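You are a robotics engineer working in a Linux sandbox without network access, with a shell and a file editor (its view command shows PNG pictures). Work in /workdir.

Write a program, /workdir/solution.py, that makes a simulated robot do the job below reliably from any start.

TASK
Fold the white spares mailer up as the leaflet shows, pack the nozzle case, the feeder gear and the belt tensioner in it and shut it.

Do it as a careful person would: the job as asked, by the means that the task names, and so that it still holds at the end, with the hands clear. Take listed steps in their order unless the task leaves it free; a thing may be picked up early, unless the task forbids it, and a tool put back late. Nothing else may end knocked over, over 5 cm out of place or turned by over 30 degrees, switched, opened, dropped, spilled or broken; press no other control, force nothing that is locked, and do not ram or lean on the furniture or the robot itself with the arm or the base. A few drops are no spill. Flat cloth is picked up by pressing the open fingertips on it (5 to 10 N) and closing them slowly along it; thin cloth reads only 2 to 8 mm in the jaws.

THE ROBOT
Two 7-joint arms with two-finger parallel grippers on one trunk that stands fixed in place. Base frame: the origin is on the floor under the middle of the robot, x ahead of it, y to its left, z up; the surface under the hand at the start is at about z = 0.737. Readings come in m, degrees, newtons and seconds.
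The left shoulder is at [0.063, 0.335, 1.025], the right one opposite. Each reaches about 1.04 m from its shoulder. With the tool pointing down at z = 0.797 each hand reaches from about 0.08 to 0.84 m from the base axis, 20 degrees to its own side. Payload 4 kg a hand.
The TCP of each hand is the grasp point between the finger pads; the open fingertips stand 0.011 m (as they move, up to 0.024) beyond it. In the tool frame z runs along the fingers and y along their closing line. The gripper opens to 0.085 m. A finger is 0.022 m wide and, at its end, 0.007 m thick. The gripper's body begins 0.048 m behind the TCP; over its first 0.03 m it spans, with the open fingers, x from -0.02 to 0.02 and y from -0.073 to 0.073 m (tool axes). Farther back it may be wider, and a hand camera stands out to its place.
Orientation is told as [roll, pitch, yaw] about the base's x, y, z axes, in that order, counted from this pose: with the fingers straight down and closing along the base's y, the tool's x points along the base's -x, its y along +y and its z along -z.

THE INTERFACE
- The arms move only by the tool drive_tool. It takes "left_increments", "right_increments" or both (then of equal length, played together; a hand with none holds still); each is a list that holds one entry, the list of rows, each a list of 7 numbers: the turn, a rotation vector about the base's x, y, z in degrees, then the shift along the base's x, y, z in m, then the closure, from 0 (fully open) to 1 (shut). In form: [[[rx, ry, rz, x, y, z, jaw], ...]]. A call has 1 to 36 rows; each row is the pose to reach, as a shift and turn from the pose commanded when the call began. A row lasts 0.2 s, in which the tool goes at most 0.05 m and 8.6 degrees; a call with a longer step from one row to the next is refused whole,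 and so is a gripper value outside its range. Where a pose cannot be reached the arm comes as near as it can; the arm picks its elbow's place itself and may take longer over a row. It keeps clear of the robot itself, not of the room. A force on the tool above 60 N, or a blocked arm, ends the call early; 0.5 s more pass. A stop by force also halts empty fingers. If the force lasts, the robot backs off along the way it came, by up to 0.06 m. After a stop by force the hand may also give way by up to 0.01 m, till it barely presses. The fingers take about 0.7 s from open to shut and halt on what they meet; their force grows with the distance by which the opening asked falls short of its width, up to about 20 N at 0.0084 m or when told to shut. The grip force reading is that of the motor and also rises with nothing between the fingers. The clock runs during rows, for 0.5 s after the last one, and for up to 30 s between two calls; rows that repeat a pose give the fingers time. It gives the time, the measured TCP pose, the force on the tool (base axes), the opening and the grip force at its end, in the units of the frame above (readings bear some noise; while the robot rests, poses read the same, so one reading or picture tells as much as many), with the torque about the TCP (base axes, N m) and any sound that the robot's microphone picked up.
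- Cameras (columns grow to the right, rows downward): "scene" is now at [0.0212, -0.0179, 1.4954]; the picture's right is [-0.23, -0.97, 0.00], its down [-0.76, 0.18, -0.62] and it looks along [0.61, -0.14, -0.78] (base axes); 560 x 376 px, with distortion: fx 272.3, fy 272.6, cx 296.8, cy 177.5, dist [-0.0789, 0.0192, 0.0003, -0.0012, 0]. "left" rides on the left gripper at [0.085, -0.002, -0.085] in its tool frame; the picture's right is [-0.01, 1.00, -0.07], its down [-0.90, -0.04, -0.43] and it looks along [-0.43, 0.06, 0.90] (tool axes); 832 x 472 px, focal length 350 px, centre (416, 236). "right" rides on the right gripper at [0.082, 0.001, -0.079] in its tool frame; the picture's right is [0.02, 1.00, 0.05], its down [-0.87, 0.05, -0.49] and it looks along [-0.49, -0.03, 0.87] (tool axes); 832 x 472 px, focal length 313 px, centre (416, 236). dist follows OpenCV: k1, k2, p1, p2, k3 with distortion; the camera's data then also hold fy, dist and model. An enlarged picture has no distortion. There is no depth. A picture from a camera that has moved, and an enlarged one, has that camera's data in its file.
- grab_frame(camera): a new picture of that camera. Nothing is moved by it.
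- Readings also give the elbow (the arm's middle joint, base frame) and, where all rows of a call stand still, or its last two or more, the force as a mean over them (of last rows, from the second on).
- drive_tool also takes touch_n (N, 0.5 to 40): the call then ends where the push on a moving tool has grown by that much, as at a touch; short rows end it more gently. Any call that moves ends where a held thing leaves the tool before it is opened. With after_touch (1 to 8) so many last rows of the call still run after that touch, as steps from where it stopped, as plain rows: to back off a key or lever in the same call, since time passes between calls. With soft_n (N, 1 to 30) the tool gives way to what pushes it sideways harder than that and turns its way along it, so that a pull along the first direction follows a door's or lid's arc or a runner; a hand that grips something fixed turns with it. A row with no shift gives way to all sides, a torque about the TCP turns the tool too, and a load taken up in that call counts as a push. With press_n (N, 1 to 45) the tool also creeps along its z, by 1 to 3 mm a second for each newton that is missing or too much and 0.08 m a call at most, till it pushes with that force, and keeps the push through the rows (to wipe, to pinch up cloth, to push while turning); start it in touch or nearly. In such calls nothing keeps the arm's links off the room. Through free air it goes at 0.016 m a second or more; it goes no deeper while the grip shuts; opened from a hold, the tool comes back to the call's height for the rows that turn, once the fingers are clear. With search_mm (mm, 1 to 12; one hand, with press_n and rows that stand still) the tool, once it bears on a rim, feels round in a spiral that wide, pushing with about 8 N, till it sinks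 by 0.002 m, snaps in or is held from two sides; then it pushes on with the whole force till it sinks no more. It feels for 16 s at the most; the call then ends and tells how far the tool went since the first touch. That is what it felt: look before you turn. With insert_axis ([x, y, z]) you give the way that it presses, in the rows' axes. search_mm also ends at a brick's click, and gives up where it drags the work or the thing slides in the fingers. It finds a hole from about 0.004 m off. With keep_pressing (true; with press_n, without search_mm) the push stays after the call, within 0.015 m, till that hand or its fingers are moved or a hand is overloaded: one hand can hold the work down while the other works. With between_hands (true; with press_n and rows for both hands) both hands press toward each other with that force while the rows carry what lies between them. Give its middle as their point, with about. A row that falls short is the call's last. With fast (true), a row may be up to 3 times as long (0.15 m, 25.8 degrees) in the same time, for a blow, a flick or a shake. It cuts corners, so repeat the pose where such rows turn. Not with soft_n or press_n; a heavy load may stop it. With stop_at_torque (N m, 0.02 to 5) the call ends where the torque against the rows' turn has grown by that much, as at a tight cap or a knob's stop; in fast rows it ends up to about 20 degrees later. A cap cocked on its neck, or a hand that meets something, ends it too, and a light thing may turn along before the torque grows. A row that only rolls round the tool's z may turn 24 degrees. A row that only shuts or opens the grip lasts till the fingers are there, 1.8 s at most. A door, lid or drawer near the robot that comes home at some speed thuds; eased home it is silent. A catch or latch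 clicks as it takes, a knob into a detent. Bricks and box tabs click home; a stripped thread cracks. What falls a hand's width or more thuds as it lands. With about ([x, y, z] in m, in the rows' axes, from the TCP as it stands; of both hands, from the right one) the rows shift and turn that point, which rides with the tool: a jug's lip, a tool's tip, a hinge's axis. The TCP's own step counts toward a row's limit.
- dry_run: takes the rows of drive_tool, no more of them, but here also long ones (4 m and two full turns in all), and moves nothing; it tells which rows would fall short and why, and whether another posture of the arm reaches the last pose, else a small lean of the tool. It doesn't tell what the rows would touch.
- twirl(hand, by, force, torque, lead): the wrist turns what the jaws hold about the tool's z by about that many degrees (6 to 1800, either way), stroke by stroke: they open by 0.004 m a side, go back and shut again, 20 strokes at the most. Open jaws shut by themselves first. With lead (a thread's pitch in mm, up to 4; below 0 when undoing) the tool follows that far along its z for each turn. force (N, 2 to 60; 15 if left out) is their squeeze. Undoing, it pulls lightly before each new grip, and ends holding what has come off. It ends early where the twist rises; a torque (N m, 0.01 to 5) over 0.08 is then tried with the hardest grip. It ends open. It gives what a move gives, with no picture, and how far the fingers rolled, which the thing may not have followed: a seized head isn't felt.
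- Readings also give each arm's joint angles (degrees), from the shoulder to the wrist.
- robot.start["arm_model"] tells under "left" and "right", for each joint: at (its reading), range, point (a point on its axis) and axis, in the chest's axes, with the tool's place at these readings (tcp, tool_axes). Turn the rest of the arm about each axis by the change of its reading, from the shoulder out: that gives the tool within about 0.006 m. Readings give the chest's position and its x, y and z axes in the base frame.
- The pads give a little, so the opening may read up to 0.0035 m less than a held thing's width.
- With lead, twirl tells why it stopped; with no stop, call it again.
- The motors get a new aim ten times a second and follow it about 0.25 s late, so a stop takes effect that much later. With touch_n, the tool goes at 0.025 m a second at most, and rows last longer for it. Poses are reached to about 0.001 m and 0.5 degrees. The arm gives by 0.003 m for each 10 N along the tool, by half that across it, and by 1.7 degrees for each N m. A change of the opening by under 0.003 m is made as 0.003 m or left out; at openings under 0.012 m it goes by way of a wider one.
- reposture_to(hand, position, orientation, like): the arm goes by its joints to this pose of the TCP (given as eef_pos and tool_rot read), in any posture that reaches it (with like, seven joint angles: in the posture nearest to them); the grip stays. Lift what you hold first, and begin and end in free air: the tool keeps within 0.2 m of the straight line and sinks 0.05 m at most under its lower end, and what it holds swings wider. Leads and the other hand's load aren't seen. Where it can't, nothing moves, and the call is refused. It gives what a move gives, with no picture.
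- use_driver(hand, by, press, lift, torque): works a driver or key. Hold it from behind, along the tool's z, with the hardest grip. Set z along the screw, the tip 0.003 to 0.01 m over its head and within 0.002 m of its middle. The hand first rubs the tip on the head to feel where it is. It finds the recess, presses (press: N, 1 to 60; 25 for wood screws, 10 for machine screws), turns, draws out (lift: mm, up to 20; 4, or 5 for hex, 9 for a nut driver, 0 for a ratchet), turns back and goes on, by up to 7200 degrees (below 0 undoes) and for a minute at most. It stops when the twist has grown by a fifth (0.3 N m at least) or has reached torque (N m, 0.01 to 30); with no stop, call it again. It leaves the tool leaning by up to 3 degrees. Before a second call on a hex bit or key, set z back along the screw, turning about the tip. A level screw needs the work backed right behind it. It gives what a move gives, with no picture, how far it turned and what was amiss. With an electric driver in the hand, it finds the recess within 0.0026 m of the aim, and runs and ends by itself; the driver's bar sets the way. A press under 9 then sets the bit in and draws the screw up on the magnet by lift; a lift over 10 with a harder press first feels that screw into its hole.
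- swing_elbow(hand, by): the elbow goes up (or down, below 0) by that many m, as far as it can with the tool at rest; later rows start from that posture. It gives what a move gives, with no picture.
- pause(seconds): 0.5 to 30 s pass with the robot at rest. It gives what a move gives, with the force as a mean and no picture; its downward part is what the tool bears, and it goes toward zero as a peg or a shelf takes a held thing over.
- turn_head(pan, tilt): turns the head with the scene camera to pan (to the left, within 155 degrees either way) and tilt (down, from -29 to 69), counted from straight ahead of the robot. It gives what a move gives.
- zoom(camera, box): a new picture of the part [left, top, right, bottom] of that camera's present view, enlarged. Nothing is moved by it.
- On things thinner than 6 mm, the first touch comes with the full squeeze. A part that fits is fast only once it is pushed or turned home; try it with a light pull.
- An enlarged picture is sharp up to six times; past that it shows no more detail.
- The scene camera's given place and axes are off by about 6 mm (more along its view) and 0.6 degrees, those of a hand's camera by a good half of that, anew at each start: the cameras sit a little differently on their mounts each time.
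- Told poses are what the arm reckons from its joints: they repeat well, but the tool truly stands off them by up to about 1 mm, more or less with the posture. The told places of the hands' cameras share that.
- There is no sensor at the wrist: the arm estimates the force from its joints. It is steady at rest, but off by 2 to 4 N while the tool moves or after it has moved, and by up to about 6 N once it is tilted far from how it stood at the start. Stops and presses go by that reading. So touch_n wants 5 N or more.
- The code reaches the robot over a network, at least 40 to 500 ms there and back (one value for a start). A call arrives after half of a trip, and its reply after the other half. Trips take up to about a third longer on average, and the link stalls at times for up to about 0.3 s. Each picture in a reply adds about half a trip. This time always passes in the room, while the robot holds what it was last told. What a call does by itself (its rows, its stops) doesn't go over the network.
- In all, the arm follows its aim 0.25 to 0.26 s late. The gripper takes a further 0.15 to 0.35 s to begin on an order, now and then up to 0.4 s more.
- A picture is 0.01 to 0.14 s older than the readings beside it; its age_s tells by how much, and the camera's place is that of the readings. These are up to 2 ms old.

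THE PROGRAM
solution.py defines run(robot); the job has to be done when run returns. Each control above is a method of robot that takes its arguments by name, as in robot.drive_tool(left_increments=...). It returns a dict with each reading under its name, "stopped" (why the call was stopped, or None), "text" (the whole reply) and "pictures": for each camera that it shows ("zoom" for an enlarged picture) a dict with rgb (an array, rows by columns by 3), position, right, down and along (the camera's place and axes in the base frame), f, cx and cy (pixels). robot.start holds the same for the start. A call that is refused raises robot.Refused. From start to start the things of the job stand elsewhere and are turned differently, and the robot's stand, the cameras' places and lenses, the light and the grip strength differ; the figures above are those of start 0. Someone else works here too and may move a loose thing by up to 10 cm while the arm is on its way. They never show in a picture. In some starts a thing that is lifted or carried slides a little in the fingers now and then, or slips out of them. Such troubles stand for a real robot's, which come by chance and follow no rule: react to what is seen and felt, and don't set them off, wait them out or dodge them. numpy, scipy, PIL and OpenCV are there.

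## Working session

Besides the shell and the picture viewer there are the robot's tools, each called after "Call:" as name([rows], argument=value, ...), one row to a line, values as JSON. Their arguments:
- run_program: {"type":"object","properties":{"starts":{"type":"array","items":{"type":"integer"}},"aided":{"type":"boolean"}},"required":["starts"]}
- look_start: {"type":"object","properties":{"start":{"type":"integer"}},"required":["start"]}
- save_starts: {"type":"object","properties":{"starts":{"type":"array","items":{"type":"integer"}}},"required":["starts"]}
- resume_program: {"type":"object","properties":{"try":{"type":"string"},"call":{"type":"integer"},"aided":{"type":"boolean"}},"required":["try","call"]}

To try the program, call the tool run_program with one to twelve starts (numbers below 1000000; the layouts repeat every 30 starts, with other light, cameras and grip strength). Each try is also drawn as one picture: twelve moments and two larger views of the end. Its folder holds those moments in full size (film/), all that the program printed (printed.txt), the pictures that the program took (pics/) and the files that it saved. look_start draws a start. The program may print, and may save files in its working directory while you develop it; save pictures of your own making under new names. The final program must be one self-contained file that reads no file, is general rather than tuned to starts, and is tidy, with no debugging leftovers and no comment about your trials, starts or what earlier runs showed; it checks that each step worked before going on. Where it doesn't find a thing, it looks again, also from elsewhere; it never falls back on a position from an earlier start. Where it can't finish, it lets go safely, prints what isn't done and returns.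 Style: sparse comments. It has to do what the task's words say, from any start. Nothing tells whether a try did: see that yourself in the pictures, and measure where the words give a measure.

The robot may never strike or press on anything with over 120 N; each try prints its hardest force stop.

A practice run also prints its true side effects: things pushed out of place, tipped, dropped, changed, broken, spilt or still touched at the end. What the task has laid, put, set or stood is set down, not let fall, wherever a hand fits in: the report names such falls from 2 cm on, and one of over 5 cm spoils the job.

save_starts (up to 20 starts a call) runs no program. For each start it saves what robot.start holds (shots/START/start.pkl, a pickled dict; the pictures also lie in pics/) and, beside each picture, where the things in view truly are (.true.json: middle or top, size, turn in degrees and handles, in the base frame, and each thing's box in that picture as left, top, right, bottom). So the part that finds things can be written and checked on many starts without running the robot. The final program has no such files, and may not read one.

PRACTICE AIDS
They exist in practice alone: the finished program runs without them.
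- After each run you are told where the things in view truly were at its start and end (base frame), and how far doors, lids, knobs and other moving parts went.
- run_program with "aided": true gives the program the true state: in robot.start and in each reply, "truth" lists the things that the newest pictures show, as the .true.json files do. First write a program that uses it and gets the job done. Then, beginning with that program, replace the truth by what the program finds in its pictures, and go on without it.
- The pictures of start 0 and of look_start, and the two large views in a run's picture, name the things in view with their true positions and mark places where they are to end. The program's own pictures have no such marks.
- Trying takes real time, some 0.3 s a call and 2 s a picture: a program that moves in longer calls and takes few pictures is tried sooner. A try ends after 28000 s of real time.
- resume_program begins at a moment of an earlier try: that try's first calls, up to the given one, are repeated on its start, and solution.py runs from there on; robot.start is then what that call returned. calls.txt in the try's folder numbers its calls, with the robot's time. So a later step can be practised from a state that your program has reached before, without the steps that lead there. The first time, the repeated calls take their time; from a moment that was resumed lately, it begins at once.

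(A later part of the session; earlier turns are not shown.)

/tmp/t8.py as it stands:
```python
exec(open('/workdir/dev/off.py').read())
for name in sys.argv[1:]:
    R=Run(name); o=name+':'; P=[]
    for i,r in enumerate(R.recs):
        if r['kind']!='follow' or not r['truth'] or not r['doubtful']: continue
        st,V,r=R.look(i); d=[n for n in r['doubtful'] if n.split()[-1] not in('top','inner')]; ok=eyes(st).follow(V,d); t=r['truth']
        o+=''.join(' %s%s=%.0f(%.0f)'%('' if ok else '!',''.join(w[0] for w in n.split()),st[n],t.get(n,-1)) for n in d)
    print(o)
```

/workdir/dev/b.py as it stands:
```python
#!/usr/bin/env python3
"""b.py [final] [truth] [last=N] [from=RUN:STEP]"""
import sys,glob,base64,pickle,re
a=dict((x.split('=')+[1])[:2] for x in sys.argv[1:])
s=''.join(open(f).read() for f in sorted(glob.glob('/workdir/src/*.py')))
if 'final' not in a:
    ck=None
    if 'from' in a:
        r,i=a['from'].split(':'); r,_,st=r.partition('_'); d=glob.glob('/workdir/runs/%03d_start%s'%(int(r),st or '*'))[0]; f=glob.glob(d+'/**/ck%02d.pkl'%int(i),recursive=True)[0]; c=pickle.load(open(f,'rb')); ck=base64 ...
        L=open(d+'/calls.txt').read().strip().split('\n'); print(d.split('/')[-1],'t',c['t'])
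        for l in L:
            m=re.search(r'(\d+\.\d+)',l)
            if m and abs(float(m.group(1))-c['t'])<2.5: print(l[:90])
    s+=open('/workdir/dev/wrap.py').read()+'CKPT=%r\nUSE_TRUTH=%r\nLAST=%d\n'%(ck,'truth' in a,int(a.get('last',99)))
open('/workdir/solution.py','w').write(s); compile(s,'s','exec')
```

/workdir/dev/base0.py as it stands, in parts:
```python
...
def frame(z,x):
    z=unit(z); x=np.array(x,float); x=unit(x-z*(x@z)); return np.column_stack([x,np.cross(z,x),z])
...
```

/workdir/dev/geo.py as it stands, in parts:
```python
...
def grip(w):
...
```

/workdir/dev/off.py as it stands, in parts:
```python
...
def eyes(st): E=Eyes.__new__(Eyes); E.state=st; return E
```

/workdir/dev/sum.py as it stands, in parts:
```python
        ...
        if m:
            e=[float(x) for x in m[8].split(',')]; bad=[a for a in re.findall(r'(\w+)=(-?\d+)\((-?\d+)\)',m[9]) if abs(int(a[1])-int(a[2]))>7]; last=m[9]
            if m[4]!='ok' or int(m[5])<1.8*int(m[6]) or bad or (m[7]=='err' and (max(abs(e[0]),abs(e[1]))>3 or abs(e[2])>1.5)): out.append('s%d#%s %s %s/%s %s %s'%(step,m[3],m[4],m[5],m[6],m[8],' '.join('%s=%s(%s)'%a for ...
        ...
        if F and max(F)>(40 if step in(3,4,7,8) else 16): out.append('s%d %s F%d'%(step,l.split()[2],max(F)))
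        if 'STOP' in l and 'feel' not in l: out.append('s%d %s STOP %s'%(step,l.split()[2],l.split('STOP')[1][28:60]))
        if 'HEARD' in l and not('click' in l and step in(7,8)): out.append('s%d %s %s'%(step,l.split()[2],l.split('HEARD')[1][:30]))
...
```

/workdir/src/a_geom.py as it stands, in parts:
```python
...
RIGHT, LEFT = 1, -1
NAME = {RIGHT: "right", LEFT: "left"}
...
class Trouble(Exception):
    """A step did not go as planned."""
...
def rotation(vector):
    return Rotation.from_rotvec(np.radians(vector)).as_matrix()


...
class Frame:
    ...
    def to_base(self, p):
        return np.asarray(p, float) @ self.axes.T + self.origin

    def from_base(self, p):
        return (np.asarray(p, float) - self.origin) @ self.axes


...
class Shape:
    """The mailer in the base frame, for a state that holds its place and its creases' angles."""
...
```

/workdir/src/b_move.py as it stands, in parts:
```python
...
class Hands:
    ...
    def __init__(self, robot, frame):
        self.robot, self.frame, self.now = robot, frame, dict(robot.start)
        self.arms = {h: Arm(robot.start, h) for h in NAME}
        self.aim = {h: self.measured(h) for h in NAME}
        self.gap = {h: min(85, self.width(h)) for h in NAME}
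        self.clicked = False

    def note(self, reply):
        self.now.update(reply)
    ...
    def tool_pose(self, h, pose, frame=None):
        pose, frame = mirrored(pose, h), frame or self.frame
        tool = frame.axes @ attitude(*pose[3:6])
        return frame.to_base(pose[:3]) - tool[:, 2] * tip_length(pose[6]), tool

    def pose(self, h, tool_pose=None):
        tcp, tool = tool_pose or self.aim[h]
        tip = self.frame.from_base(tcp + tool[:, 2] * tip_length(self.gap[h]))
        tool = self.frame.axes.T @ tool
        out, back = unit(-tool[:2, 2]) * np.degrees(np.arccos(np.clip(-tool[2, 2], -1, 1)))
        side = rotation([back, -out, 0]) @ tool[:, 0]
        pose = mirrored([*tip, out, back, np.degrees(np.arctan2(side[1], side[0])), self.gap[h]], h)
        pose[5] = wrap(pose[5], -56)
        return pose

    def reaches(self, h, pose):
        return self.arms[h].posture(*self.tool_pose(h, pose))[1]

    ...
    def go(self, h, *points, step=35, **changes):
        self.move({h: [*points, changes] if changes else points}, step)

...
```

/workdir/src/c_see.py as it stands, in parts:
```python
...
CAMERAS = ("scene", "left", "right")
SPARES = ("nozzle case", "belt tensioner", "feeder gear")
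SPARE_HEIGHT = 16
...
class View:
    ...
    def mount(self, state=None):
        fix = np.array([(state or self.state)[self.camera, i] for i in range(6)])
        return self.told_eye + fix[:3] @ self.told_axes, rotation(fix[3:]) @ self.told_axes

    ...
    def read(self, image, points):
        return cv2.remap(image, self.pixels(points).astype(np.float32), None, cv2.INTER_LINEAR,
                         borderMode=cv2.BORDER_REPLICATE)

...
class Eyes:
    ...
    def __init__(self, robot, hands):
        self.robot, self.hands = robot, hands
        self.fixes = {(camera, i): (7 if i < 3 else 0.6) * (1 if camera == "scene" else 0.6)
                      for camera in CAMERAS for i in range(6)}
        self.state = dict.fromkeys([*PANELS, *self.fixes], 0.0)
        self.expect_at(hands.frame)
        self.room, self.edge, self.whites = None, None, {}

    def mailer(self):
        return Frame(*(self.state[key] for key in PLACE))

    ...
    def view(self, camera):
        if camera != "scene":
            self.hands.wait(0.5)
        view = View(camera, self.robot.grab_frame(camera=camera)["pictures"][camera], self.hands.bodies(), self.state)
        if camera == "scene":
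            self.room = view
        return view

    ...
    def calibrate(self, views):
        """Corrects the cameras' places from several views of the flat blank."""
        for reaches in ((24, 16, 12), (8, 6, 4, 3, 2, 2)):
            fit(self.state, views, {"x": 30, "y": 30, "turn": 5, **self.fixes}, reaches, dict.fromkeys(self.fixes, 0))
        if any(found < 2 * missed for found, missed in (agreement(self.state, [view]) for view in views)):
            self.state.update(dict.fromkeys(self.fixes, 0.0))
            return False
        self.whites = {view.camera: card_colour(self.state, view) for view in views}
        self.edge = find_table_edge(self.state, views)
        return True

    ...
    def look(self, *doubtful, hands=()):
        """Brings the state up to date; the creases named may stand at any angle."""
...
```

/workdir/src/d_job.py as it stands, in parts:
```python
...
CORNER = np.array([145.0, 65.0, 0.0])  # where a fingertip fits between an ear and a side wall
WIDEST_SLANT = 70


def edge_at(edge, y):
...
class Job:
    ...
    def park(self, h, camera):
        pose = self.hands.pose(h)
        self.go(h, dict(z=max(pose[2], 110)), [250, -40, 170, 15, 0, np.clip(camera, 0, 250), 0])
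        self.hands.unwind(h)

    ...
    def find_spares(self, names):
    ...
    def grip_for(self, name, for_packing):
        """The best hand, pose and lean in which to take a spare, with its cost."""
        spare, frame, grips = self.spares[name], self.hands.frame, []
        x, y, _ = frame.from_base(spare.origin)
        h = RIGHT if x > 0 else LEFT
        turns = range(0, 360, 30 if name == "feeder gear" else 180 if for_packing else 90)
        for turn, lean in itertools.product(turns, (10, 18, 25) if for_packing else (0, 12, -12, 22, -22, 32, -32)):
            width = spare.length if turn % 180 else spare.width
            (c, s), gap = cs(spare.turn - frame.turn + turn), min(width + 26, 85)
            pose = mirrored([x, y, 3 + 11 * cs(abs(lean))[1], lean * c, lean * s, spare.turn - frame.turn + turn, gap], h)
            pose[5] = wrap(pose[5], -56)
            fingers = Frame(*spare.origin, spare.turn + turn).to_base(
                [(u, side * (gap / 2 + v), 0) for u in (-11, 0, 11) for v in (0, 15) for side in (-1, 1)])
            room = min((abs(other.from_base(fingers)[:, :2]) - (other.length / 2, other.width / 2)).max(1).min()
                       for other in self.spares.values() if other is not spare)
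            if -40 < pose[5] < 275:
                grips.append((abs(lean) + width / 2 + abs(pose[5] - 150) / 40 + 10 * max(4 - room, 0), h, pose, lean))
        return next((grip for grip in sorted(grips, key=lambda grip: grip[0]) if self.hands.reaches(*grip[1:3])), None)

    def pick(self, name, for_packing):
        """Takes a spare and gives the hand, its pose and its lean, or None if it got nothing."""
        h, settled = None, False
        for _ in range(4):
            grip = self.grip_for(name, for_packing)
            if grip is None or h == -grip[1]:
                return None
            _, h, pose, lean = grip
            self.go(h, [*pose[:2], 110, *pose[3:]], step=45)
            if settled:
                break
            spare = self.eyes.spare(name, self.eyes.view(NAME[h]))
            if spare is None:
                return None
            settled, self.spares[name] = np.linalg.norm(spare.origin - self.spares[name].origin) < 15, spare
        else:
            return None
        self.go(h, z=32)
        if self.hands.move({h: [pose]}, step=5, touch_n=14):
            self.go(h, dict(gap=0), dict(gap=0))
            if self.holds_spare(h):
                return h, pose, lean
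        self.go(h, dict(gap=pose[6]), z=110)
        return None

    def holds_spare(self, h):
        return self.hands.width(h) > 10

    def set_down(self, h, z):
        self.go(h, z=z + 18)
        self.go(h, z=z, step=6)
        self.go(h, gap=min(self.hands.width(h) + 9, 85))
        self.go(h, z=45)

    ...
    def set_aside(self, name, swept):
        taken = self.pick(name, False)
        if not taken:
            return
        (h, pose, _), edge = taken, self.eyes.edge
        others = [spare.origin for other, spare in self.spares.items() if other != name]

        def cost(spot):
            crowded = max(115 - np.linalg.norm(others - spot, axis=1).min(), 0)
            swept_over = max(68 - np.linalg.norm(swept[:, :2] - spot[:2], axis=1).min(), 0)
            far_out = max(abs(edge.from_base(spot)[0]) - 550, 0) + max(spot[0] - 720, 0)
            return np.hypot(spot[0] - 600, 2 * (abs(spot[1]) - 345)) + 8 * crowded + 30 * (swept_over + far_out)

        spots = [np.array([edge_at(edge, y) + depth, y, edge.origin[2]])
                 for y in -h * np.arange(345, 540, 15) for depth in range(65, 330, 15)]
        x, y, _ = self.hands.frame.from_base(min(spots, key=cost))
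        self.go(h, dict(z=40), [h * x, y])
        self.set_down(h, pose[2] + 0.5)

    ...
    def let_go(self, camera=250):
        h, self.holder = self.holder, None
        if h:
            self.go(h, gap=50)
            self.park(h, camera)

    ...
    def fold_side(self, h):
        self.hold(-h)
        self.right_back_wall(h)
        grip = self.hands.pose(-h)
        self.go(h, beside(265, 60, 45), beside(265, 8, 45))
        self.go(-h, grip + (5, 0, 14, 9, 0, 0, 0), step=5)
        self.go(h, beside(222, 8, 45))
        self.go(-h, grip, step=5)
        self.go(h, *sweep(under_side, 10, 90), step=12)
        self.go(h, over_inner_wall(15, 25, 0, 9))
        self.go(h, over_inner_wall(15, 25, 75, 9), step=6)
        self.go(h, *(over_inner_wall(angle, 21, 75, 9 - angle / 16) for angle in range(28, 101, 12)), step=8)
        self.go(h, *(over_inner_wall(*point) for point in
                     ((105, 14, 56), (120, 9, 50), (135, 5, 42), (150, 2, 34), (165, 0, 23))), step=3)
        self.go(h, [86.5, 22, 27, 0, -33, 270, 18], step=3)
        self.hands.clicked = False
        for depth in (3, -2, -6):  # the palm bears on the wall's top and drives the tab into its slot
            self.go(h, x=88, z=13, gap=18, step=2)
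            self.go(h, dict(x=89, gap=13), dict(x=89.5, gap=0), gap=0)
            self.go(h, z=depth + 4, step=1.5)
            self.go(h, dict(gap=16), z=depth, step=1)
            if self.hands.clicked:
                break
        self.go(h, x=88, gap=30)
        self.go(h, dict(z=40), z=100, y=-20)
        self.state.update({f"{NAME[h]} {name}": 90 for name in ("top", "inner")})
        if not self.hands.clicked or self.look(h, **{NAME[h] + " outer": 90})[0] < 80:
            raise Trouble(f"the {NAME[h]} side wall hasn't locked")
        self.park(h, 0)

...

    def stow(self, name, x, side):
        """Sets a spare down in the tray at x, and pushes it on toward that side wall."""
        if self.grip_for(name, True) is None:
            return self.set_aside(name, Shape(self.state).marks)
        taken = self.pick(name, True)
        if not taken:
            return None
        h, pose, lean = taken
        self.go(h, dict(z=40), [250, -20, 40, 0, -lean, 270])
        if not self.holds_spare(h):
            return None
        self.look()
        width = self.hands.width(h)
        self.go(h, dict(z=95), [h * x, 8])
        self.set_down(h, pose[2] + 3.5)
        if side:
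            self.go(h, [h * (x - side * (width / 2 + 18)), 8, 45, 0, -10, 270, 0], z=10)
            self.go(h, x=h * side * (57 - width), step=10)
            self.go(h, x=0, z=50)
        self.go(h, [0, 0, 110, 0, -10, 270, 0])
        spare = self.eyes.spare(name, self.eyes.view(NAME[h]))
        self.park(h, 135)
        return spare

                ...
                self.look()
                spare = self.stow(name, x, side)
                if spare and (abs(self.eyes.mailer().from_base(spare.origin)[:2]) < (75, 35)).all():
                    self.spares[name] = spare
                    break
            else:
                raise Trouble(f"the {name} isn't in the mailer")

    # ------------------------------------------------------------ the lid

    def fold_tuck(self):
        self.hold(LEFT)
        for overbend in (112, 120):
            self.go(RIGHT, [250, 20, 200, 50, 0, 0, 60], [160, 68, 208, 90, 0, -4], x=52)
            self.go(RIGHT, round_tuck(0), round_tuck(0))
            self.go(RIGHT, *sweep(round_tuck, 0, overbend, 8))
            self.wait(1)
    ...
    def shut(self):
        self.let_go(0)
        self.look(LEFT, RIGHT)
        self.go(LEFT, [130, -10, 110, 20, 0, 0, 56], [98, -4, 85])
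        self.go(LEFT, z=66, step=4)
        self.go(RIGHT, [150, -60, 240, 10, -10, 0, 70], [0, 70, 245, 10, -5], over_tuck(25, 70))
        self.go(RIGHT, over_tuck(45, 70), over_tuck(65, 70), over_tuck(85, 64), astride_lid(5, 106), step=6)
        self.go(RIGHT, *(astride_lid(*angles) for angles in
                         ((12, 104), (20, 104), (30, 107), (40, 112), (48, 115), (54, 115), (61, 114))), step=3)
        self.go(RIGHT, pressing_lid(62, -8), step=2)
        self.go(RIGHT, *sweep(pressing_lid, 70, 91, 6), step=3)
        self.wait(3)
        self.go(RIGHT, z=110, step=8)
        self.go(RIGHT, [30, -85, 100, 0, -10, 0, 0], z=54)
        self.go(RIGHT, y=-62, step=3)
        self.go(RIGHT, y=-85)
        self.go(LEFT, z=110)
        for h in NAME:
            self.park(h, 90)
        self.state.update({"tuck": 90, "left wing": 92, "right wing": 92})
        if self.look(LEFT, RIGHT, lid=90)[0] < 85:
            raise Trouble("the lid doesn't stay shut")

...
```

```bash
cd /workdir && python3 - <<'E'
def sub(f,*pairs):
    s=open(f).read()
    for a,b in zip(pairs[::2],pairs[1::2]):
        assert s.count(a)==1,(a,s.count(a)); s=s.replace(a,b)
    open(f,'w').write(s)
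import inspect; open('dev/sub.py','w').write('''def sub(f,*pairs):
    s=open('/workdir/src/'+f).read()
    for a,b in zip(pairs[::2],pairs[1::2]):
        assert s.count(a)==1,(a,s.count(a)); s=s.replace(a,b)
    open('/workdir/src/'+f,'w').write(s)
def between(f,a,b,new):
    s=open('/workdir/src/'+f).read(); i=s.index(a); j=s.index(b,i); open('/workdir/src/'+f,'w').write(s[:i]+new+s[j:])
''')
exec(open('dev/sub.py').read())
sub('c_see.py','''for i in range(6)])
        return self.told_eye + fix[:3] @ self.told_axes, rotation(fix[3:]) @ self.told_axes''','''for i in range(8)])
        return self.told_eye + fix[:3] @ self.told_axes + (*fix[6:], 0), rotation(fix[3:6]) @ self.told_axes''',
'''        self.fixes = {(camera, i): (7 if i < 3 else 0.6) * (1 if camera == "scene" else 0.6)
                      for camera in CAMERAS for i in range(6)}''','''        self.fixes = {(camera, i): spread * (1 if camera == "scene" else 0.6)
                      for camera in CAMERAS for i, spread in enumerate(CAMERA_SPREADS)}''',
'''SPARES = (''','''CAMERA_SPREADS = (7, 7, 12, 0.6, 0.6, 0.6, 2.5, 2.5)  # shift and turn on its mount, shift of its arm
SPARES = (''',
'''        self.whites = {view.camera''','''        self.hands.offset = {h: np.array([self.state[NAME[h], 6], self.state[NAME[h], 7], 0]) for h in NAME}
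        self.whites = {view.camera''')
sub('b_move.py','''        self.clicked = False

''','''        self.offset = {h: np.zeros(3) for h in NAME}
        self.clicked = False

''','''return frame.to_base(pose[:3]) - tool[:, 2]''','''return frame.to_base(pose[:3]) - self.offset[h] - tool[:, 2]''',
'''self.frame.from_base(tcp + tool[:, 2]''','''self.frame.from_base(tcp + self.offset[h] + tool[:, 2]''')
sub('d_job.py','''        self.go(h, x=88, gap=30)
        self.go(h, dict(z=40), z=100, y=-20)''','''        self.go(h, dict(gap=30), x=94, out=-5, step=1)
        self.go(h, dict(z=40), z=100, y=-20)''',
'''(10, 18, 25) if for_packing''','''(PACKING_LEAN,) if for_packing''',
'''WIDEST_SLANT = 70
''','''WIDEST_SLANT = 70
PACKING_LEAN = 17
''',
'''"""The best hand, pose and lean in which to take a spare, with its cost."""''','''"""The cost of the best grip on a spare, its hand and its pose."""''',
''', h, pose, lean))''',''', h, pose))''','''self.hands.reaches(*grip[1:3])''','''self.hands.reaches(*grip[1:])''',
'''gives the hand, its pose and its lean, or''','''gives the hand and its pose, or''','''_, h, pose, lean = grip''','''_, h, pose = grip''','''return h, pose, lean''','''return h, pose''',
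'''(h, pose, _), edge''','''(h, pose), edge''','''self.hands.width(h) + 9, 85''','''self.hands.width(h) + 7, 85''',
'''self.go(LEFT, z=66, step=4)''','''self.go(LEFT, z=63, step=4)''')
between('d_job.py','    def stow(','    # ------------------------------------------------------------ the lid','''    def stow(self, name, x, y, side):
        """Sets a spare down in the tray, and pushes it on toward that side wall, short of the wing's way."""
        if self.grip_for(name, True) is None:
            return self.set_aside(name, Shape(self.state).marks)
        taken = self.pick(name, True)
        if not taken:
            return None
        h, pose = taken
        self.go(h, dict(z=40), [250, -20, 40, 0, -PACKING_LEAN, 270])
        if not self.holds_spare(h):
            return None
        self.look()
        width = self.hands.width(h)
        self.go(h, dict(z=95), [h * x, y])
        self.set_down(h, pose[2] + 3.5)
        if side:
            self.go(h, dict(x=h * (x - side * (width / 2 + 18)), gap=0), z=11)
            self.go(h, x=h * side * (54 - width), step=10)
            self.go(h, x=0, z=50)
        self.go(h, [0, 0, 110, 0, -10, 270, 0])
        spare = self.eyes.spare(name, self.eyes.view(NAME[h]))
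        self.park(h, 135)
        return spare

    def pack(self):
        self.let_go(135)
        for name, *place in (("nozzle case", -15, 10, -1), ("feeder gear", 12, 20, 1), ("belt tensioner", 6, 0, 0)):
            for _ in range(5):
                self.find_spares([name])
                self.look()
                spare = self.stow(name, *place)
                if spare and (abs(self.eyes.mailer().from_base(spare.origin)[:2]) < (75, 38)).all():
                    self.spares[name] = spare
                    break
            else:
                raise Trouble(f"the {name} isn't in the mailer")

''')
E
sed -i "s/if abs(int(a\[1\])-int(a\[2\]))>7\]/if 7<abs(int(a[1])-int(a[2])) and int(a[2])<140 and a[0] not in('lt','li','rt','ri')]/; s/'feel' not in l/'feel' not in l and 'fold_back' not in l/" dev/sum.py
python3 /tmp/t8.py 041_start13 2>&1 | tail -1; python3 dev/b.py
```

```text
KeyError: ('scene', 6)
```

Call:
run_program(starts=[0,3,9,10,15,17], aided=true)

```text
start 0: the program ran to its end; ended at 786 s after 368 calls; force stops 0; side effects: none; picture: runs/042_start0/film.png
truly, at the start (base frame, m): white spares mailer middle [0.521, -0.166, 0.738], turned -107.0 degrees; nozzle case middle [0.555, -0.413, 0.745], turned 177.0 degrees; white spares mailer inside top [0.525, -0.167, 0.74], turned -107.0 degrees; feeder gear middle [0.638, 0.111, 0.744], turned 45.0 degrees; belt tensioner middle [0.679, -0.393, 0.745], turned 101.0 degrees; white spares mailer left front ear middle [0.473, -0.034, 0.738], turned to -0.0 degrees (shut 90.0, open 0.0); white spares mailer right inner wall middle [0.461, -0.36, 0.738], turned to -0.0 degrees (shut 90.0, open 0.0); white spares mailer front wall middle [0.439, -0.141, 0.738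], turned to 0.0 degrees (shut 90.0, open 0.0); white spares mailer right wall top middle [0.472, -0.325, 0.738], turned to -0.0 degrees (shut 90.0, open 0.0); white spares mailer right back ear middle [0.569, -0.299, 0.738], turned to 0.0 degrees (shut 90.0, open 0.0); white spares mailer left outer wall middle [0.559, -0.044, 0.738], turned to -0.0 degrees (shut 90.0, open 0.0); white spares mailer left wall top middle [0.57, -0.008, 0.738], turned to -0.0 degrees (shut 90.0, open 0.0); white spares mailer right outer wall middle [0.483, -0.288, 0.738], turned to -0.0 degrees (shut 90.0, open 0.0); white spares mailer right lid wing middle [0.652, -0.319, 0.738], turned to 0.0 degrees (shut 90.0, open 0.0); white spares mailer left inner wall middle [0.581, 0.028, 0.738], turned to -0.0 degrees (shut 90.0, open 0.0); white spares mailer right front ear middle [0.407, -0.249, 0.738], turned to -0.0 degrees (shut 90.0, open 0.0)
truly, at the end (base frame, m): white spares mailer middle [0.547, -0.003, 0.738], turned -90.0 degrees; white spares mailer right wall top middle [0.546, -0.093, 0.807], turned to 90.2 degrees (shut 90.0, open 0.0); white spares mailer left wall top middle [0.547, 0.087, 0.808], turned to 86.4 degrees (shut 90.0, open 0.0); white spares mailer right front ear middle [0.517, -0.093, 0.772], turned to 89.5 degrees (shut 90.0, open 0.0); white spares mailer right outer wall middle [0.546, -0.096, 0.773], turned to 89.6 degrees (shut 90.0, open 0.0); white spares mailer left outer wall middle [0.547, 0.091, 0.773], turned to 89.6 degrees (shut 90.0, open 0.0); white spares mailer left front ear middle [0.518, 0.087, 0.772], turned to 89.4 degrees (shut 90.0, open 0.0); white spares mailer right inner wall middle [0.546, -0.089, 0.774], turned to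 89.2 degrees (shut 90.0, open 0.0); white spares mailer right lid wing middle [0.548, -0.083, 0.78], turned to 94.7 degrees (shut 90.0, open 0.0); white spares mailer left inner wall middle [0.547, 0.083, 0.774], turned to 93.0 degrees (shut 90.0, open 0.0); white spares mailer left lid wing middle [0.549, 0.078, 0.78], turned to 92.8 degrees (shut 90.0, open 0.0); white spares mailer lid middle [0.547, -0.003, 0.805], turned to 91.5 degrees (shut 90.0, open 0.0); white spares mailer front wall middle [0.495, -0.003, 0.773], turned to 89.3 degrees (shut 90.0, open 0.0); white spares mailer tuck flap middle [0.498, -0.003, 0.772], turned to 88.1 degrees (shut 90.0, open 0.0); white spares mailer back wall middle [0.597, -0.003, 0.773], turned to 91.1 degrees (shut 90.0, open 0.0)
truly, parts that move: white spares mailer left front ear turns from 90 (shut) to 0 (open) degrees: -0 at the start, -13.1 to 152.4 on the way, 89.4 at the end; white spares mailer right inner wall turns from 90 (shut) to 0 (open) degrees: -0 at the start, -0 to 109.2 on the way, 89.2 at the end; white spares mailer front wall turns from 90 (shut) to 0 (open) degrees: 0 at the start, 0 to 141.3 on the way, 89.3 at the end; white spares mailer right wall top turns from 90 (shut) to 0 (open) degrees: -0 at the start, -0 to 90.5 on the way, 90.2 at the end; white spares mailer right back ear turns from 90 (shut) to 0 (open) degrees: 0 at the start, -19.1 to 151.9 on the way, 89.5 at the end; white spares mailer left outer wall turns from 90 (shut) to 0 (open) degrees: -0 at the start, -0 to 90.3 on the way, 89.6 at the end; white spares mailer left wall top turns from 90 (shut) to 0 (open) degrees: -0 at the start, -0.4 to 86.8 on the way, 86.4 at the end; white spares mailer right outer wall turns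 from 90 (shut) to 0 (open) degrees: -0 at the start, -0 to 90.4 on the way, 89.6 at the end
The mailer is folded, packed and shut.
t785 Fmax 39

start 3: the program ran to its end; ended at 790 s after 375 calls; force stops 0; side effects: none; picture: runs/042_start3/film.png
truly, at the start (base frame, m): white spares mailer middle [0.588, 0.048, 0.747], turned -50.0 degrees; nozzle case middle [0.611, 0.517, 0.753], turned -159.0 degrees; white spares mailer inside top [0.591, 0.05, 0.748], turned -50.0 degrees; feeder gear middle [0.626, -0.286, 0.754], turned 48.0 degrees; belt tensioner middle [0.81, -0.105, 0.753], turned -32.0 degrees; white spares mailer left wall top middle [0.481, 0.175, 0.747], turned to -0.0 degrees (shut 90.0, open 0.0); white spares mailer left inner wall middle [0.458, 0.203, 0.747], turned to -0.0 degrees (shut 90.0, open 0.0); white spares mailer left outer wall middle [0.506, 0.146, 0.747], turned to -0.0 degrees (shut 90.0, open 0.0); white spares mailer left back ear middle [0.58, 0.188, 0.747], turned to 0.0 degrees (shut 90.0, open 0.0); white spares mailer left front ear middle [0.451, 0.08, 0.747], turned to -0.0 degrees (shut 90.0, open 0.0); white spares mailer left lid wing middle [0.649, 0.239, 0.747], turned to 0.0 degrees (shut 90.0, open 0.0); white spares mailer back wall middle [0.654, 0.103, 0.747], turned to -0.0 degrees (shut 90.0, open 0.0); white spares mailer right front ear middle [0.596, -0.093, 0.747], turned to -0.0 degrees (shut 90.0, open 0.0); white spares mailer front wall middle [0.522, -0.007, 0.747], turned to 0.0 degrees (shut 90.0, open 0.0); white spares mailer lid middle [0.719, 0.157, 0.747], turned to -0.0 degrees (shut 90.0, open 0.0); white spares mailer right outer wall middle [0.67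, -0.05, 0.747], turned to -0.0 degrees (shut 90.0, open 0.0)
truly, at the end (base frame, m): white spares mailer middle [0.576, 0.002, 0.747], turned -90.0 degrees; white spares mailer right wall top middle [0.576, -0.089, 0.816], turned to 90.0 degrees (shut 90.0, open 0.0); white spares mailer left wall top middle [0.576, 0.092, 0.816], turned to 88.3 degrees (shut 90.0, open 0.0); white spares mailer right front ear middle [0.546, -0.089, 0.78], turned to 89.4 degrees (shut 90.0, open 0.0); white spares mailer right outer wall middle [0.576, -0.092, 0.782], turned to 89.6 degrees (shut 90.0, open 0.0); white spares mailer left outer wall middle [0.576, 0.095, 0.782], turned to 89.6 degrees (shut 90.0, open 0.0); white spares mailer left front ear middle [0.546, 0.092, 0.78], turned to 89.4 degrees (shut 90.0, open 0.0); white spares mailer right inner wall middle [0.576, -0.085, 0.782], turned to 89.4 degrees (shut 90.0, open 0.0); white spares mailer left inner wall middle [0.576, 0.088, 0.783], turned to 91.1 degrees (shut 90.0, open 0.0); white spares mailer right lid wing middle [0.578, -0.079, 0.788], turned to 93.8 degrees (shut 90.0, open 0.0); white spares mailer left lid wing middle [0.578, 0.082, 0.788], turned to 93.9 degrees (shut 90.0, open 0.0); white spares mailer lid middle [0.576, 0.002, 0.814], turned to 91.5 degrees (shut 90.0, open 0.0); white spares mailer front wall middle [0.524, 0.002, 0.781], turned to 89.0 degrees (shut 90.0, open 0.0); white spares mailer tuck flap middle [0.527, 0.002, 0.78], turned to 88.1 degrees (shut 90.0, open 0.0); white spares mailer back wall middle [0.627, 0.002, 0.782], turned to 91.1 degrees (shut 90.0, open 0.0)
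truly, parts that move: white spares mailer left wall top turns from 90 (shut) to 0 (open) degrees: -0 at the start, -0.6 to 88.8 on the way, 88.3 at the end; white spares mailer left inner wall turns from 90 (shut) to 0 (open) degrees: -0 at the start, -0 to 110.6 on the way, 91.1 at the end; white spares mailer left outer wall turns from 90 (shut) to 0 (open) degrees: -0 at the start, -0 to 90.3 on the way, 89.6 at the end; white spares mailer left back ear turns from 90 (shut) to 0 (open) degrees: 0 at the start, -18.6 to 153.9 on the way, 89.5 at the end; white spares mailer left front ear turns from 90 (shut) to 0 (open) degrees: -0 at the start, -12.1 to 152.1 on the way, 89.4 at the end; white spares mailer left lid wing turns from 90 (shut) to 0 (open) degrees: 0 at the start, 0 to 159.5 on the way, 93.9 at the end; white spares mailer back wall turns from 90 (shut) to 0 (open) degrees: -0 at the start, -0 to 144.7 on the way, 91.1 at the end; white spares mailer right front ear turns from 90 (shut) to 0 (open) degrees: -0 at the start, -12.1 to 150.3 on the way, 89.4 at the end
The mailer is folded, packed and shut.
t789 Fmax 35

start 9: the program ran to its end; ended at 837 s after 358 calls; force stops 0; side effects: none; picture: runs/042_start9/film.png
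truly, at the start (base frame, m): white spares mailer middle [0.619, 0.137, 0.747], turned 133.0 degrees; nozzle case middle [0.688, 0.381, 0.754], turned 94.0 degrees; white spares mailer inside top [0.616, 0.134, 0.748], turned 133.0 degrees; feeder gear middle [0.688, -0.165, 0.754], turned -83.0 degrees; belt tensioner middle [0.641, -0.273, 0.753], turned -90.0 degrees; white spares mailer right wall top middle [0.506, 0.258, 0.747], turned to 0.0 degrees (shut 90.0, open 0.0); white spares mailer right inner wall middle [0.48, 0.285, 0.747], turned to 0.0 degrees (shut 90.0, open 0.0); white spares mailer right outer wall middle [0.532, 0.23, 0.747], turned to -0.0 degrees (shut 90.0, open 0.0); white spares mailer right back ear middle [0.48, 0.161, 0.747], turned to 0.0 degrees (shut 90.0, open 0.0); white spares mailer right front ear middle [0.604, 0.277, 0.747], turned to -0.0 degrees (shut 90.0, open 0.0); white spares mailer right lid wing middle [0.422, 0.099, 0.747], turned to -0.0 degrees (shut 90.0, open 0.0); white spares mailer back wall middle [0.556, 0.078, 0.747], turned to -0.0 degrees (shut 90.0, open 0.0); white spares mailer front wall middle [0.682, 0.195, 0.747], turned to 0.0 degrees (shut 90.0, open 0.0); white spares mailer lid middle [0.495, 0.02, 0.747], turned to -0.0 degrees (shut 90.0, open 0.0); white spares mailer tuck flap middle [0.436, -0.035, 0.747], turned to -0.0 degrees (shut 90.0, open 0.0); white spares mailer left lid wing middle [0.569, -0.058, 0.747], turned to 0.0 degrees (shut 90.0, open 0.0)
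truly, at the end (base frame, m): white spares mailer middle [0.596, 0.0, 0.747], turned -91.0 degrees; nozzle case middle [0.612, 0.055, 0.757], turned -7.0 degrees; white spares mailer inside top [0.6, 0.0, 0.748], turned -91.0 degrees; feeder gear middle [0.619, -0.046, 0.757], turned 16.0 degrees; belt tensioner middle [0.598, -0.006, 0.756], turned -1.0 degrees; white spares mailer tuck flap middle [0.634, -0.001, 0.938], turned to 47.7 degrees (shut 90.0, open 0.0); white spares mailer lid middle [0.652, -0.001, 0.866], turned to -1.4 degrees (shut 90.0, open 0.0); white spares mailer right lid wing middle [0.625, -0.081, 0.867], turned to 93.8 degrees (shut 90.0, open 0.0); white spares mailer left lid wing middle [0.629, 0.08, 0.867], turned to 93.2 degrees (shut 90.0, open 0.0); white spares mailer back wall middle [0.648, -0.001, 0.782], turned to 88.0 degrees (shut 90.0, open 0.0); white spares mailer right wall top middle [0.594, -0.09, 0.816], turned to 90.1 degrees (shut 90.0, open 0.0); white spares mailer left wall top middle [0.598, 0.09, 0.816], turned to 88.5 degrees (shut 90.0, open 0.0); white spares mailer right back ear middle [0.624, -0.091, 0.781], turned to 89.4 degrees (shut 90.0, open 0.0); white spares mailer right inner wall middle [0.594, -0.086, 0.782], turned to 89.3 degrees (shut 90.0, open 0.0); white spares mailer left inner wall middle [0.598, 0.087, 0.783], turned to 90.9 degrees (shut 90.0, open 0.0); white spares mailer right outer wall middle [0.594, -0.093, 0.782], turned to 89.6 degrees (shut 90.0, open 0.0)
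truly, parts that move: white spares mailer right wall top turns from 90 (shut) to 0 (open) degrees: 0 at the start, 0 to 90.2 on the way, 90.1 at the end; white spares mailer right inner wall turns from 90 (shut) to 0 (open) degrees: 0 at the start, 0 to 108.9 on the way, 89.3 at the end; white spares mailer right outer wall turns from 90 (shut) to 0 (open) degrees: -0 at the start, -0 to 90.4 on the way, 89.6 at the end; white spares mailer right back ear turns from 90 (shut) to 0 (open) degrees: 0 at the start, -19.1 to 155.4 on the way, 89.4 at the end; white spares mailer right front ear turns from 90 (shut) to 0 (open) degrees: -0 at the start, -13 to 151.2 on the way, 89.5 at the end; white spares mailer right lid wing turns from 90 (shut) to 0 (open) degrees: -0 at the start, -1.2 to 159.4 on the way, 93.8 at the end; white spares mailer back wall turns from 90 (shut) to 0 (open) degrees: -0 at the start, -0 to 144.9 on the way, 88 at the end; white spares mailer front wall turns from 90 (shut) to 0 (open) degrees: 0 at the start, 0 to 141.3 on the way, 90 at the end
step 13 t830 Trouble('a move ended early: out of reach')
The right hand could not be drawn back.
Stopped: a move ended early: out of reach. Not done: shut the lid.
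t837 Fmax 29

start 10: the program ran to its end; ended at 747 s after 357 calls; force stops 0; side effects: none; picture: runs/042_start10/film.png
truly, at the start (base frame, m): white spares mailer middle [0.594, -0.183, 0.739], turned -106.0 degrees; nozzle case middle [0.718, 0.223, 0.745], turned -6.0 degrees; white spares mailer inside top [0.598, -0.184, 0.74], turned -106.0 degrees; feeder gear middle [0.459, -0.469, 0.745], turned -53.0 degrees; belt tensioner middle [0.664, -0.411, 0.745], turned 77.0 degrees; white spares mailer right inner wall middle [0.538, -0.378, 0.739], turned to -0.0 degrees (shut 90.0, open 0.0); white spares mailer right wall top middle [0.548, -0.342, 0.739], turned to -0.0 degrees (shut 90.0, open 0.0); white spares mailer left front ear middle [0.544, -0.051, 0.739], turned to -0.0 degrees (shut 90.0, open 0.0); white spares mailer left inner wall middle [0.65, 0.012, 0.739], turned to -0.0 degrees (shut 90.0, open 0.0); white spares mailer right outer wall middle [0.559, -0.306, 0.739], turned to -0.0 degrees (shut 90.0, open 0.0); white spares mailer left wall top middle [0.64, -0.023, 0.739], turned to -0.0 degrees (shut 90.0, open 0.0); white spares mailer left outer wall middle [0.629, -0.06, 0.739], turned to -0.0 degrees (shut 90.0, open 0.0); white spares mailer right front ear middle [0.482, -0.268, 0.739], turned to -0.0 degrees (shut 90.0, open 0.0); white spares mailer right back ear middle [0.644, -0.314, 0.739], turned to 0.0 degrees (shut 90.0, open 0.0); white spares mailer front wall middle [0.512, -0.159, 0.739], turned to 0.0 degrees (shut 90.0, open 0.0); white spares mailer left back ear middle [0.706, -0.098, 0.739], turned to 0.0 degrees (shut 90.0, open 0.0)
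truly, at the end (base frame, m): white spares mailer middle [0.605, 0.001, 0.739], turned -90.0 degrees; nozzle case middle [0.616, 0.007, 0.748], turned 174.0 degrees; white spares mailer inside top [0.609, 0.001, 0.74], turned -90.0 degrees; feeder gear middle [0.623, -0.036, 0.748], turned 68.0 degrees; belt tensioner middle [0.607, -0.008, 0.764], turned -179.0 degrees; white spares mailer tuck flap middle [0.64, 0.001, 0.929], turned to 47.4 degrees (shut 90.0, open 0.0); white spares mailer lid middle [0.66, 0.001, 0.858], turned to -1.2 degrees (shut 90.0, open 0.0); white spares mailer right lid wing middle [0.635, -0.079, 0.858], turned to 94.9 degrees (shut 90.0, open 0.0); white spares mailer left lid wing middle [0.635, 0.081, 0.858], turned to 94.0 degrees (shut 90.0, open 0.0); white spares mailer right wall top middle [0.606, -0.089, 0.808], turned to 89.8 degrees (shut 90.0, open 0.0); white spares mailer back wall middle [0.658, 0.001, 0.773], turned to 88.9 degrees (shut 90.0, open 0.0); white spares mailer left wall top middle [0.605, 0.091, 0.808], turned to 88.3 degrees (shut 90.0, open 0.0); white spares mailer right inner wall middle [0.606, -0.086, 0.774], turned to 89.6 degrees (shut 90.0, open 0.0); white spares mailer left inner wall middle [0.605, 0.087, 0.774], turned to 91.1 degrees (shut 90.0, open 0.0); white spares mailer right outer wall middle [0.606, -0.093, 0.773], turned to 89.6 degrees (shut 90.0, open 0.0); white spares mailer left outer wall middle [0.605, 0.094, 0.773], turned to 89.6 degrees (shut 90.0, open 0.0)
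truly, parts that move: white spares mailer right inner wall turns from 90 (shut) to 0 (open) degrees: -0 at the start, -0 to 109.6 on the way, 89.6 at the end; white spares mailer right wall top turns from 90 (shut) to 0 (open) degrees: -0 at the start, -0 to 90.8 on the way, 89.8 at the end; white spares mailer left front ear turns from 90 (shut) to 0 (open) degrees: -0 at the start, -10.6 to 150.9 on the way, 89.6 at the end; white spares mailer left inner wall turns from 90 (shut) to 0 (open) degrees: -0 at the start, -0 to 110.6 on the way, 91.1 at the end; white spares mailer right outer wall turns from 90 (shut) to 0 (open) degrees: -0 at the start, -0 to 90 on the way, 89.6 at the end; white spares mailer left wall top turns from 90 (shut) to 0 (open) degrees: -0 at the start, -0.3 to 88.6 on the way, 88.3 at the end; white spares mailer left outer wall turns from 90 (shut) to 0 (open) degrees: -0 at the start, -0.1 to 90.4 on the way, 89.6 at the end; white spares mailer right front ear turns from 90 (shut) to 0 (open) degrees: -0 at the start, -10.6 to 148.6 on the way, 89.4 at the end
step 13 t740 Trouble('a move ended early: out of reach')
The right hand could not be drawn back.
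Stopped: a move ended early: out of reach. Not done: shut the lid.
t747 Fmax 33

start 15: the program ran to its end; ended at 159 s after 79 calls; force stops 0; side effects: none; picture: runs/042_start15/film.png
truly, at the start (base frame, m): white spares mailer middle [0.618, 0.2, 0.734], turned -27.0 degrees; nozzle case middle [0.499, 0.474, 0.741], turned 43.0 degrees; white spares mailer inside top [0.62, 0.204, 0.735], turned -27.0 degrees; feeder gear middle [0.675, -0.077, 0.74], turned 49.0 degrees; belt tensioner middle [0.843, -0.028, 0.74], turned -137.0 degrees; white spares mailer left lid wing middle [0.6, 0.4, 0.734], turned to 0.0 degrees (shut 90.0, open 0.0); white spares mailer left back ear middle [0.556, 0.327, 0.734], turned to 0.0 degrees (shut 90.0, open 0.0); white spares mailer left inner wall middle [0.438, 0.293, 0.734], turned to -0.0 degrees (shut 90.0, open 0.0); white spares mailer left wall top middle [0.47, 0.276, 0.734], turned to -0.0 degrees (shut 90.0, open 0.0); white spares mailer left outer wall middle [0.504, 0.259, 0.734], turned to -0.0 degrees (shut 90.0, open 0.0); white spares mailer lid middle [0.696, 0.351, 0.734], turned to -0.0 degrees (shut 90.0, open 0.0); white spares mailer tuck flap middle [0.733, 0.423, 0.734], turned to -0.0 degrees (shut 90.0, open 0.0); white spares mailer back wall middle [0.657, 0.277, 0.734], turned to -0.0 degrees (shut 90.0, open 0.0); white spares mailer front wall middle [0.578, 0.124, 0.734], turned to 0.0 degrees (shut 90.0, open 0.0); white spares mailer left front ear middle [0.479, 0.177, 0.734], turned to -0.0 degrees (shut 90.0, open 0.0); white spares mailer right front ear middle [0.679, 0.073, 0.734], turned to -0.0 degrees (shut 90.0, open 0.0)
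truly, at the end (base frame, m): white spares mailer middle [0.618, 0.2, 0.734], turned -27.0 degrees; nozzle case middle [0.499, 0.474, 0.741], turned 43.0 degrees; white spares mailer inside top [0.62, 0.204, 0.735], turned -27.0 degrees; feeder gear middle [0.645, -0.346, 0.74], turned 48.0 degrees; belt tensioner middle [0.647, -0.346, 0.756], turned -137.0 degrees; white spares mailer left inner wall middle [0.438, 0.293, 0.734], turned to -0.0 degrees (shut 90.0, open 0.0); white spares mailer left wall top middle [0.47, 0.276, 0.734], turned to -0.0 degrees (shut 90.0, open 0.0); white spares mailer left outer wall middle [0.504, 0.259, 0.734], turned to 0.0 degrees (shut 90.0, open 0.0); white spares mailer left back ear middle [0.556, 0.327, 0.734], turned to 0.0 degrees (shut 90.0, open 0.0); white spares mailer left lid wing middle [0.6, 0.4, 0.734], turned to 0.0 degrees (shut 90.0, open 0.0); white spares mailer left front ear middle [0.479, 0.177, 0.734], turned to 0.0 degrees (shut 90.0, open 0.0)
truly, parts that move: white spares mailer left lid wing turns from 90 (shut) to 0 (open) degrees: 0 at the start, 0 to 0 on the way, 0 at the end; white spares mailer left back ear turns from 90 (shut) to 0 (open) degrees: 0 at the start, 0 to 0 on the way, 0 at the end; white spares mailer left inner wall turns from 90 (shut) to 0 (open) degrees: -0 at the start, -0 to -0 on the way, -0 at the end; white spares mailer left wall top turns from 90 (shut) to 0 (open) degrees: -0 at the start, -0 to -0 on the way, -0 at the end; white spares mailer left outer wall turns from 90 (shut) to 0 (open) degrees: -0 at the start, -0 to -0 on the way, 0 at the end; white spares mailer lid turns from 90 (shut) to 0 (open) degrees: -0 at the start, -0 to -0 on the way, 0 at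 the end; white spares mailer tuck flap turns from 90 (shut) to 0 (open) degrees: -0 at the start, -0 to -0 on the way, -0 at the end; white spares mailer back wall turns from 90 (shut) to 0 (open) degrees: -0 at the start, -0 to -0 on the way, -0 at the end
step 1 t153 Trouble("can't find the feeder gear")
Stopped: can't find the feeder gear. Not done: make room; bring the blank to the table's edge; fold up the front wall; fold up the back wall; fold in the right ears; fold in the left ears; lock the left side wall; lock the right side wall; pack the spares; fold the tuck flap; fold in the right wing; fold in the left wing; shut the lid.
t158 Fmax 27

start 17: the program ran to its end; ended at 626 s after 330 calls; force stops 0; side effects: none; picture: runs/042_start17/film.png
truly, at the start (base frame, m): white spares mailer middle [0.608, -0.185, 0.75], turned 24.0 degrees; nozzle case middle [0.52, -0.448, 0.757], turned -3.0 degrees; white spares mailer inside top [0.607, -0.181, 0.752], turned 24.0 degrees; feeder gear middle [0.576, 0.192, 0.757], turned -126.0 degrees; belt tensioner middle [0.562, -0.506, 0.757], turned 21.0 degrees; white spares mailer tuck flap middle [0.507, 0.045, 0.75], turned to -0.0 degrees (shut 90.0, open 0.0); white spares mailer lid middle [0.54, -0.029, 0.75], turned to -0.0 degrees (shut 90.0, open 0.0); white spares mailer right lid wing middle [0.638, 0.014, 0.75], turned to 0.0 degrees (shut 90.0, open 0.0); white spares mailer left lid wing middle [0.442, -0.073, 0.75], turned to 0.0 degrees (shut 90.0, open 0.0); white spares mailer back wall middle [0.574, -0.106, 0.75], turned to -0.0 degrees (shut 90.0, open 0.0); white spares mailer right back ear middle [0.678, -0.062, 0.75], turned to 0.0 degrees (shut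 90.0, open 0.0); white spares mailer left inner wall middle [0.422, -0.266, 0.75], turned to -0.0 degrees (shut 90.0, open 0.0); white spares mailer left front ear middle [0.539, -0.308, 0.75], turned to -0.0 degrees (shut 90.0, open 0.0); white spares mailer left wall top middle [0.456, -0.252, 0.75], turned to -0.0 degrees (shut 90.0, open 0.0); white spares mailer left back ear middle [0.471, -0.153, 0.75], turned to 0.0 degrees (shut 90.0, open 0.0); white spares mailer left outer wall middle [0.491, -0.236, 0.75], turned to -0.0 degrees (shut 90.0, open 0.0)
truly, at the end (base frame, m): white spares mailer middle [0.545, 0.006, 0.75], turned -90.0 degrees; nozzle case middle [0.562, 0.049, 0.76], turned 174.0 degrees; white spares mailer inside top [0.549, 0.006, 0.752], turned -90.0 degrees; feeder gear middle [0.568, -0.034, 0.76], turned 123.0 degrees; belt tensioner middle [0.527, -0.138, 0.757], turned -179.0 degrees; white spares mailer right lid wing middle [0.607, -0.102, 0.868], turned to 2.5 degrees (shut 90.0, open 0.0); white spares mailer tuck flap middle [0.616, 0.006, 0.949], turned to 1.0 degrees (shut 90.0, open 0.0); white spares mailer right wall top middle [0.544, -0.085, 0.819], turned to 90.4 degrees (shut 90.0, open 0.0); white spares mailer lid middle [0.609, 0.006, 0.869], turned to 0.7 degrees (shut 90.0, open 0.0); white spares mailer right outer wall middle [0.544, -0.088, 0.785], turned to 89.6 degrees (shut 90.0, open 0.0); white spares mailer right inner wall middle [0.544, -0.081, 0.786], turned to 89.0 degrees (shut 90.0, open 0.0); white spares mailer right front ear middle [0.516, -0.085, 0.783], turned to 89.4 degrees (shut 90.0, open 0.0); white spares mailer right back ear middle [0.577, -0.085, 0.786], turned to 89.4 degrees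 (shut 90.0, open 0.0); white spares mailer front wall middle [0.493, 0.006, 0.785], turned to 89.8 degrees (shut 90.0, open 0.0); white spares mailer back wall middle [0.6, 0.006, 0.785], turned to 83.6 degrees (shut 90.0, open 0.0); white spares mailer left lid wing middle [0.609, 0.113, 0.868], turned to 0.1 degrees (shut 90.0, open 0.0)
truly, parts that move: white spares mailer tuck flap turns from 90 (shut) to 0 (open) degrees: -0 at the start, -0 to 1.5 on the way, 1 at the end; white spares mailer lid turns from 90 (shut) to 0 (open) degrees: -0 at the start, -0 to 12.6 on the way, 0.7 at the end; white spares mailer right lid wing turns from 90 (shut) to 0 (open) degrees: 0 at the start, 0 to 15 on the way, 2.5 at the end; white spares mailer left lid wing turns from 90 (shut) to 0 (open) degrees: 0 at the start, 0 to 0.3 on the way, 0.1 at the end; white spares mailer back wall turns from 90 (shut) to 0 (open) degrees: -0 at the start, -0 to 145.3 on the way, 83.6 at the end; white spares mailer right back ear turns from 90 (shut) to 0 (open) degrees: 0 at the start, -20.3 to 151.3 on the way, 89.4 at the end; white spares mailer left inner wall turns from 90 (shut) to 0 (open) degrees: -0 at the start, -0 to 110.3 on the way, 90.7 at the end; white spares mailer left front ear turns from 90 (shut) to 0 (open) degrees: -0 at the start, -12.7 to 149.7 on the way, 89.5 at the end
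step 9 t620 Trouble("the belt tensioner isn't in the mailer")
Stopped: the belt tensioner isn't in the mailer. Not done: pack the spares; fold the tuck flap; fold in the right wing; fold in the left wing; shut the lid.
t626 Fmax 35
```

```bash
cd /workdir; python3 dev/sum.py 42
```

```text
042_start0 calls 8 23 3 8 26 6 8 22 26 50 8 7 11 16 | last  l=90(92) rw=90(95) lt=90(86)
    s9 stow:1141 F19; s10#33 ok 154/88 1.9,0.7,-0.5 ; s12 repost; s12#35 ok 223/45 -0.1,2.9,-0.4 t=59(47); s12#36 ok 94/38 0.8,1.0,0.1 t=59(47); s13#38 ok 180/104 1.3,1.3,-0.3 
042_start10 calls 8 23 3 8 26 6 8 26 23 51 8 7 11 9 | last  rw=91(95) lw=90(94)
    s7#21 ok 139/21 3.2,-2.1,-0.1 ; s8 fold_side:1110 STOP d): the held thing left the tool; s9 stow:1143 STOP d): the held thing left the tool; s9 set_down:917 F23; s9 belt right#69 err [12.1  0.5]; s10#33 ok 160/117 -1.5,-0.4,0.0 ; s12 repost; s12#35 ok 222/42 -0.3,2.7,0.4 t=59(48); s12#36 ok 92/39 1.8,0.5,-0.1 t=59(48); s13#38 ok 178/110 1.4,1.2,0.0 ; s13 !! Trouble('a move ended early: out of reach')
042_start15 calls 8 36 | last 
    s1 set_down:917 F26; s1 set_down:918 F19; s1 set_down:919 STOP d): the held thing left the tool; s1 belt scene#14 err [12.5 -3. ]; s1 feeder scene#14 NONE; s1 feeder right#15 NONE; s1 feeder left#16 NONE; s1 feeder right#17 NONE; s1 feeder left#18 NONE; s1 !! Trouble("can't find the feeder gear")
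042_start17 calls 8 12 6 8 26 6 8 26 22 80 | last 
    s7#22 ok 142/24 2.0,-4.1,-0.1 ; s8#25 ok 107/20 3.2,1.0,-0.1 ; s9 stow:1142 STOP ): the held thing left the tool;; s9 stow:1138 STOP d): the held thing left the tool; s9 stow:1138  thud STOP stopped in row 8 (r; s9 belt right#68 NONE; s9 pick:905 STOP d): the force on the tool change; s9 pick:905 STOP d): the force on the tool change; s9 pick:905 STOP d): the force on the tool change; s9 pick:905 STOP d): the force on the tool change; s9 !! Trouble("the belt tensioner isn't in the mailer")
042_start3 calls 8 23 6 8 26 6 8 26 22 51 8 7 11 16 | last  rw=90(94) lw=90(94)
    s6 repost; s8#26 ok 117/17 2.6,3.5,-0.7 ; s9 stow:1143 STOP d): the held thing left the tool; s9 set_down:917 F22; s9 belt right#71 err [11.9  1.4]; s10#35 ok 157/92 1.2,1.2,0.0 ; s12 repost; s12#37 ok 179/42 -0.3,2.0,-0.8 t=58(49); s12#38 ok 101/35 1.1,0.6,-0.3 t=58(49)
042_start9 calls 8 23 6 8 26 6 8 23 22 50 8 7 11 9 | last  rw=90(94) lw=90(93)
    s6 repost; s7 fold_side:1110 STOP ): the held thing left the tool;; s7#23 ok 142/50 3.9,-1.0,0.1 ; s10#35 ok 172/98 -1.7,2.2,-0.7 ; s12 repost; s12#37 ok 215/46 -0.2,3.4,-0.3 t=59(48); s12#38 ok 98/39 0.5,3.0,-0.3 t=59(48); s13#40 ok 187/110 0.6,2.2,-0.5 ; s13 !! Trouble('a move ended early: out of reach')
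```

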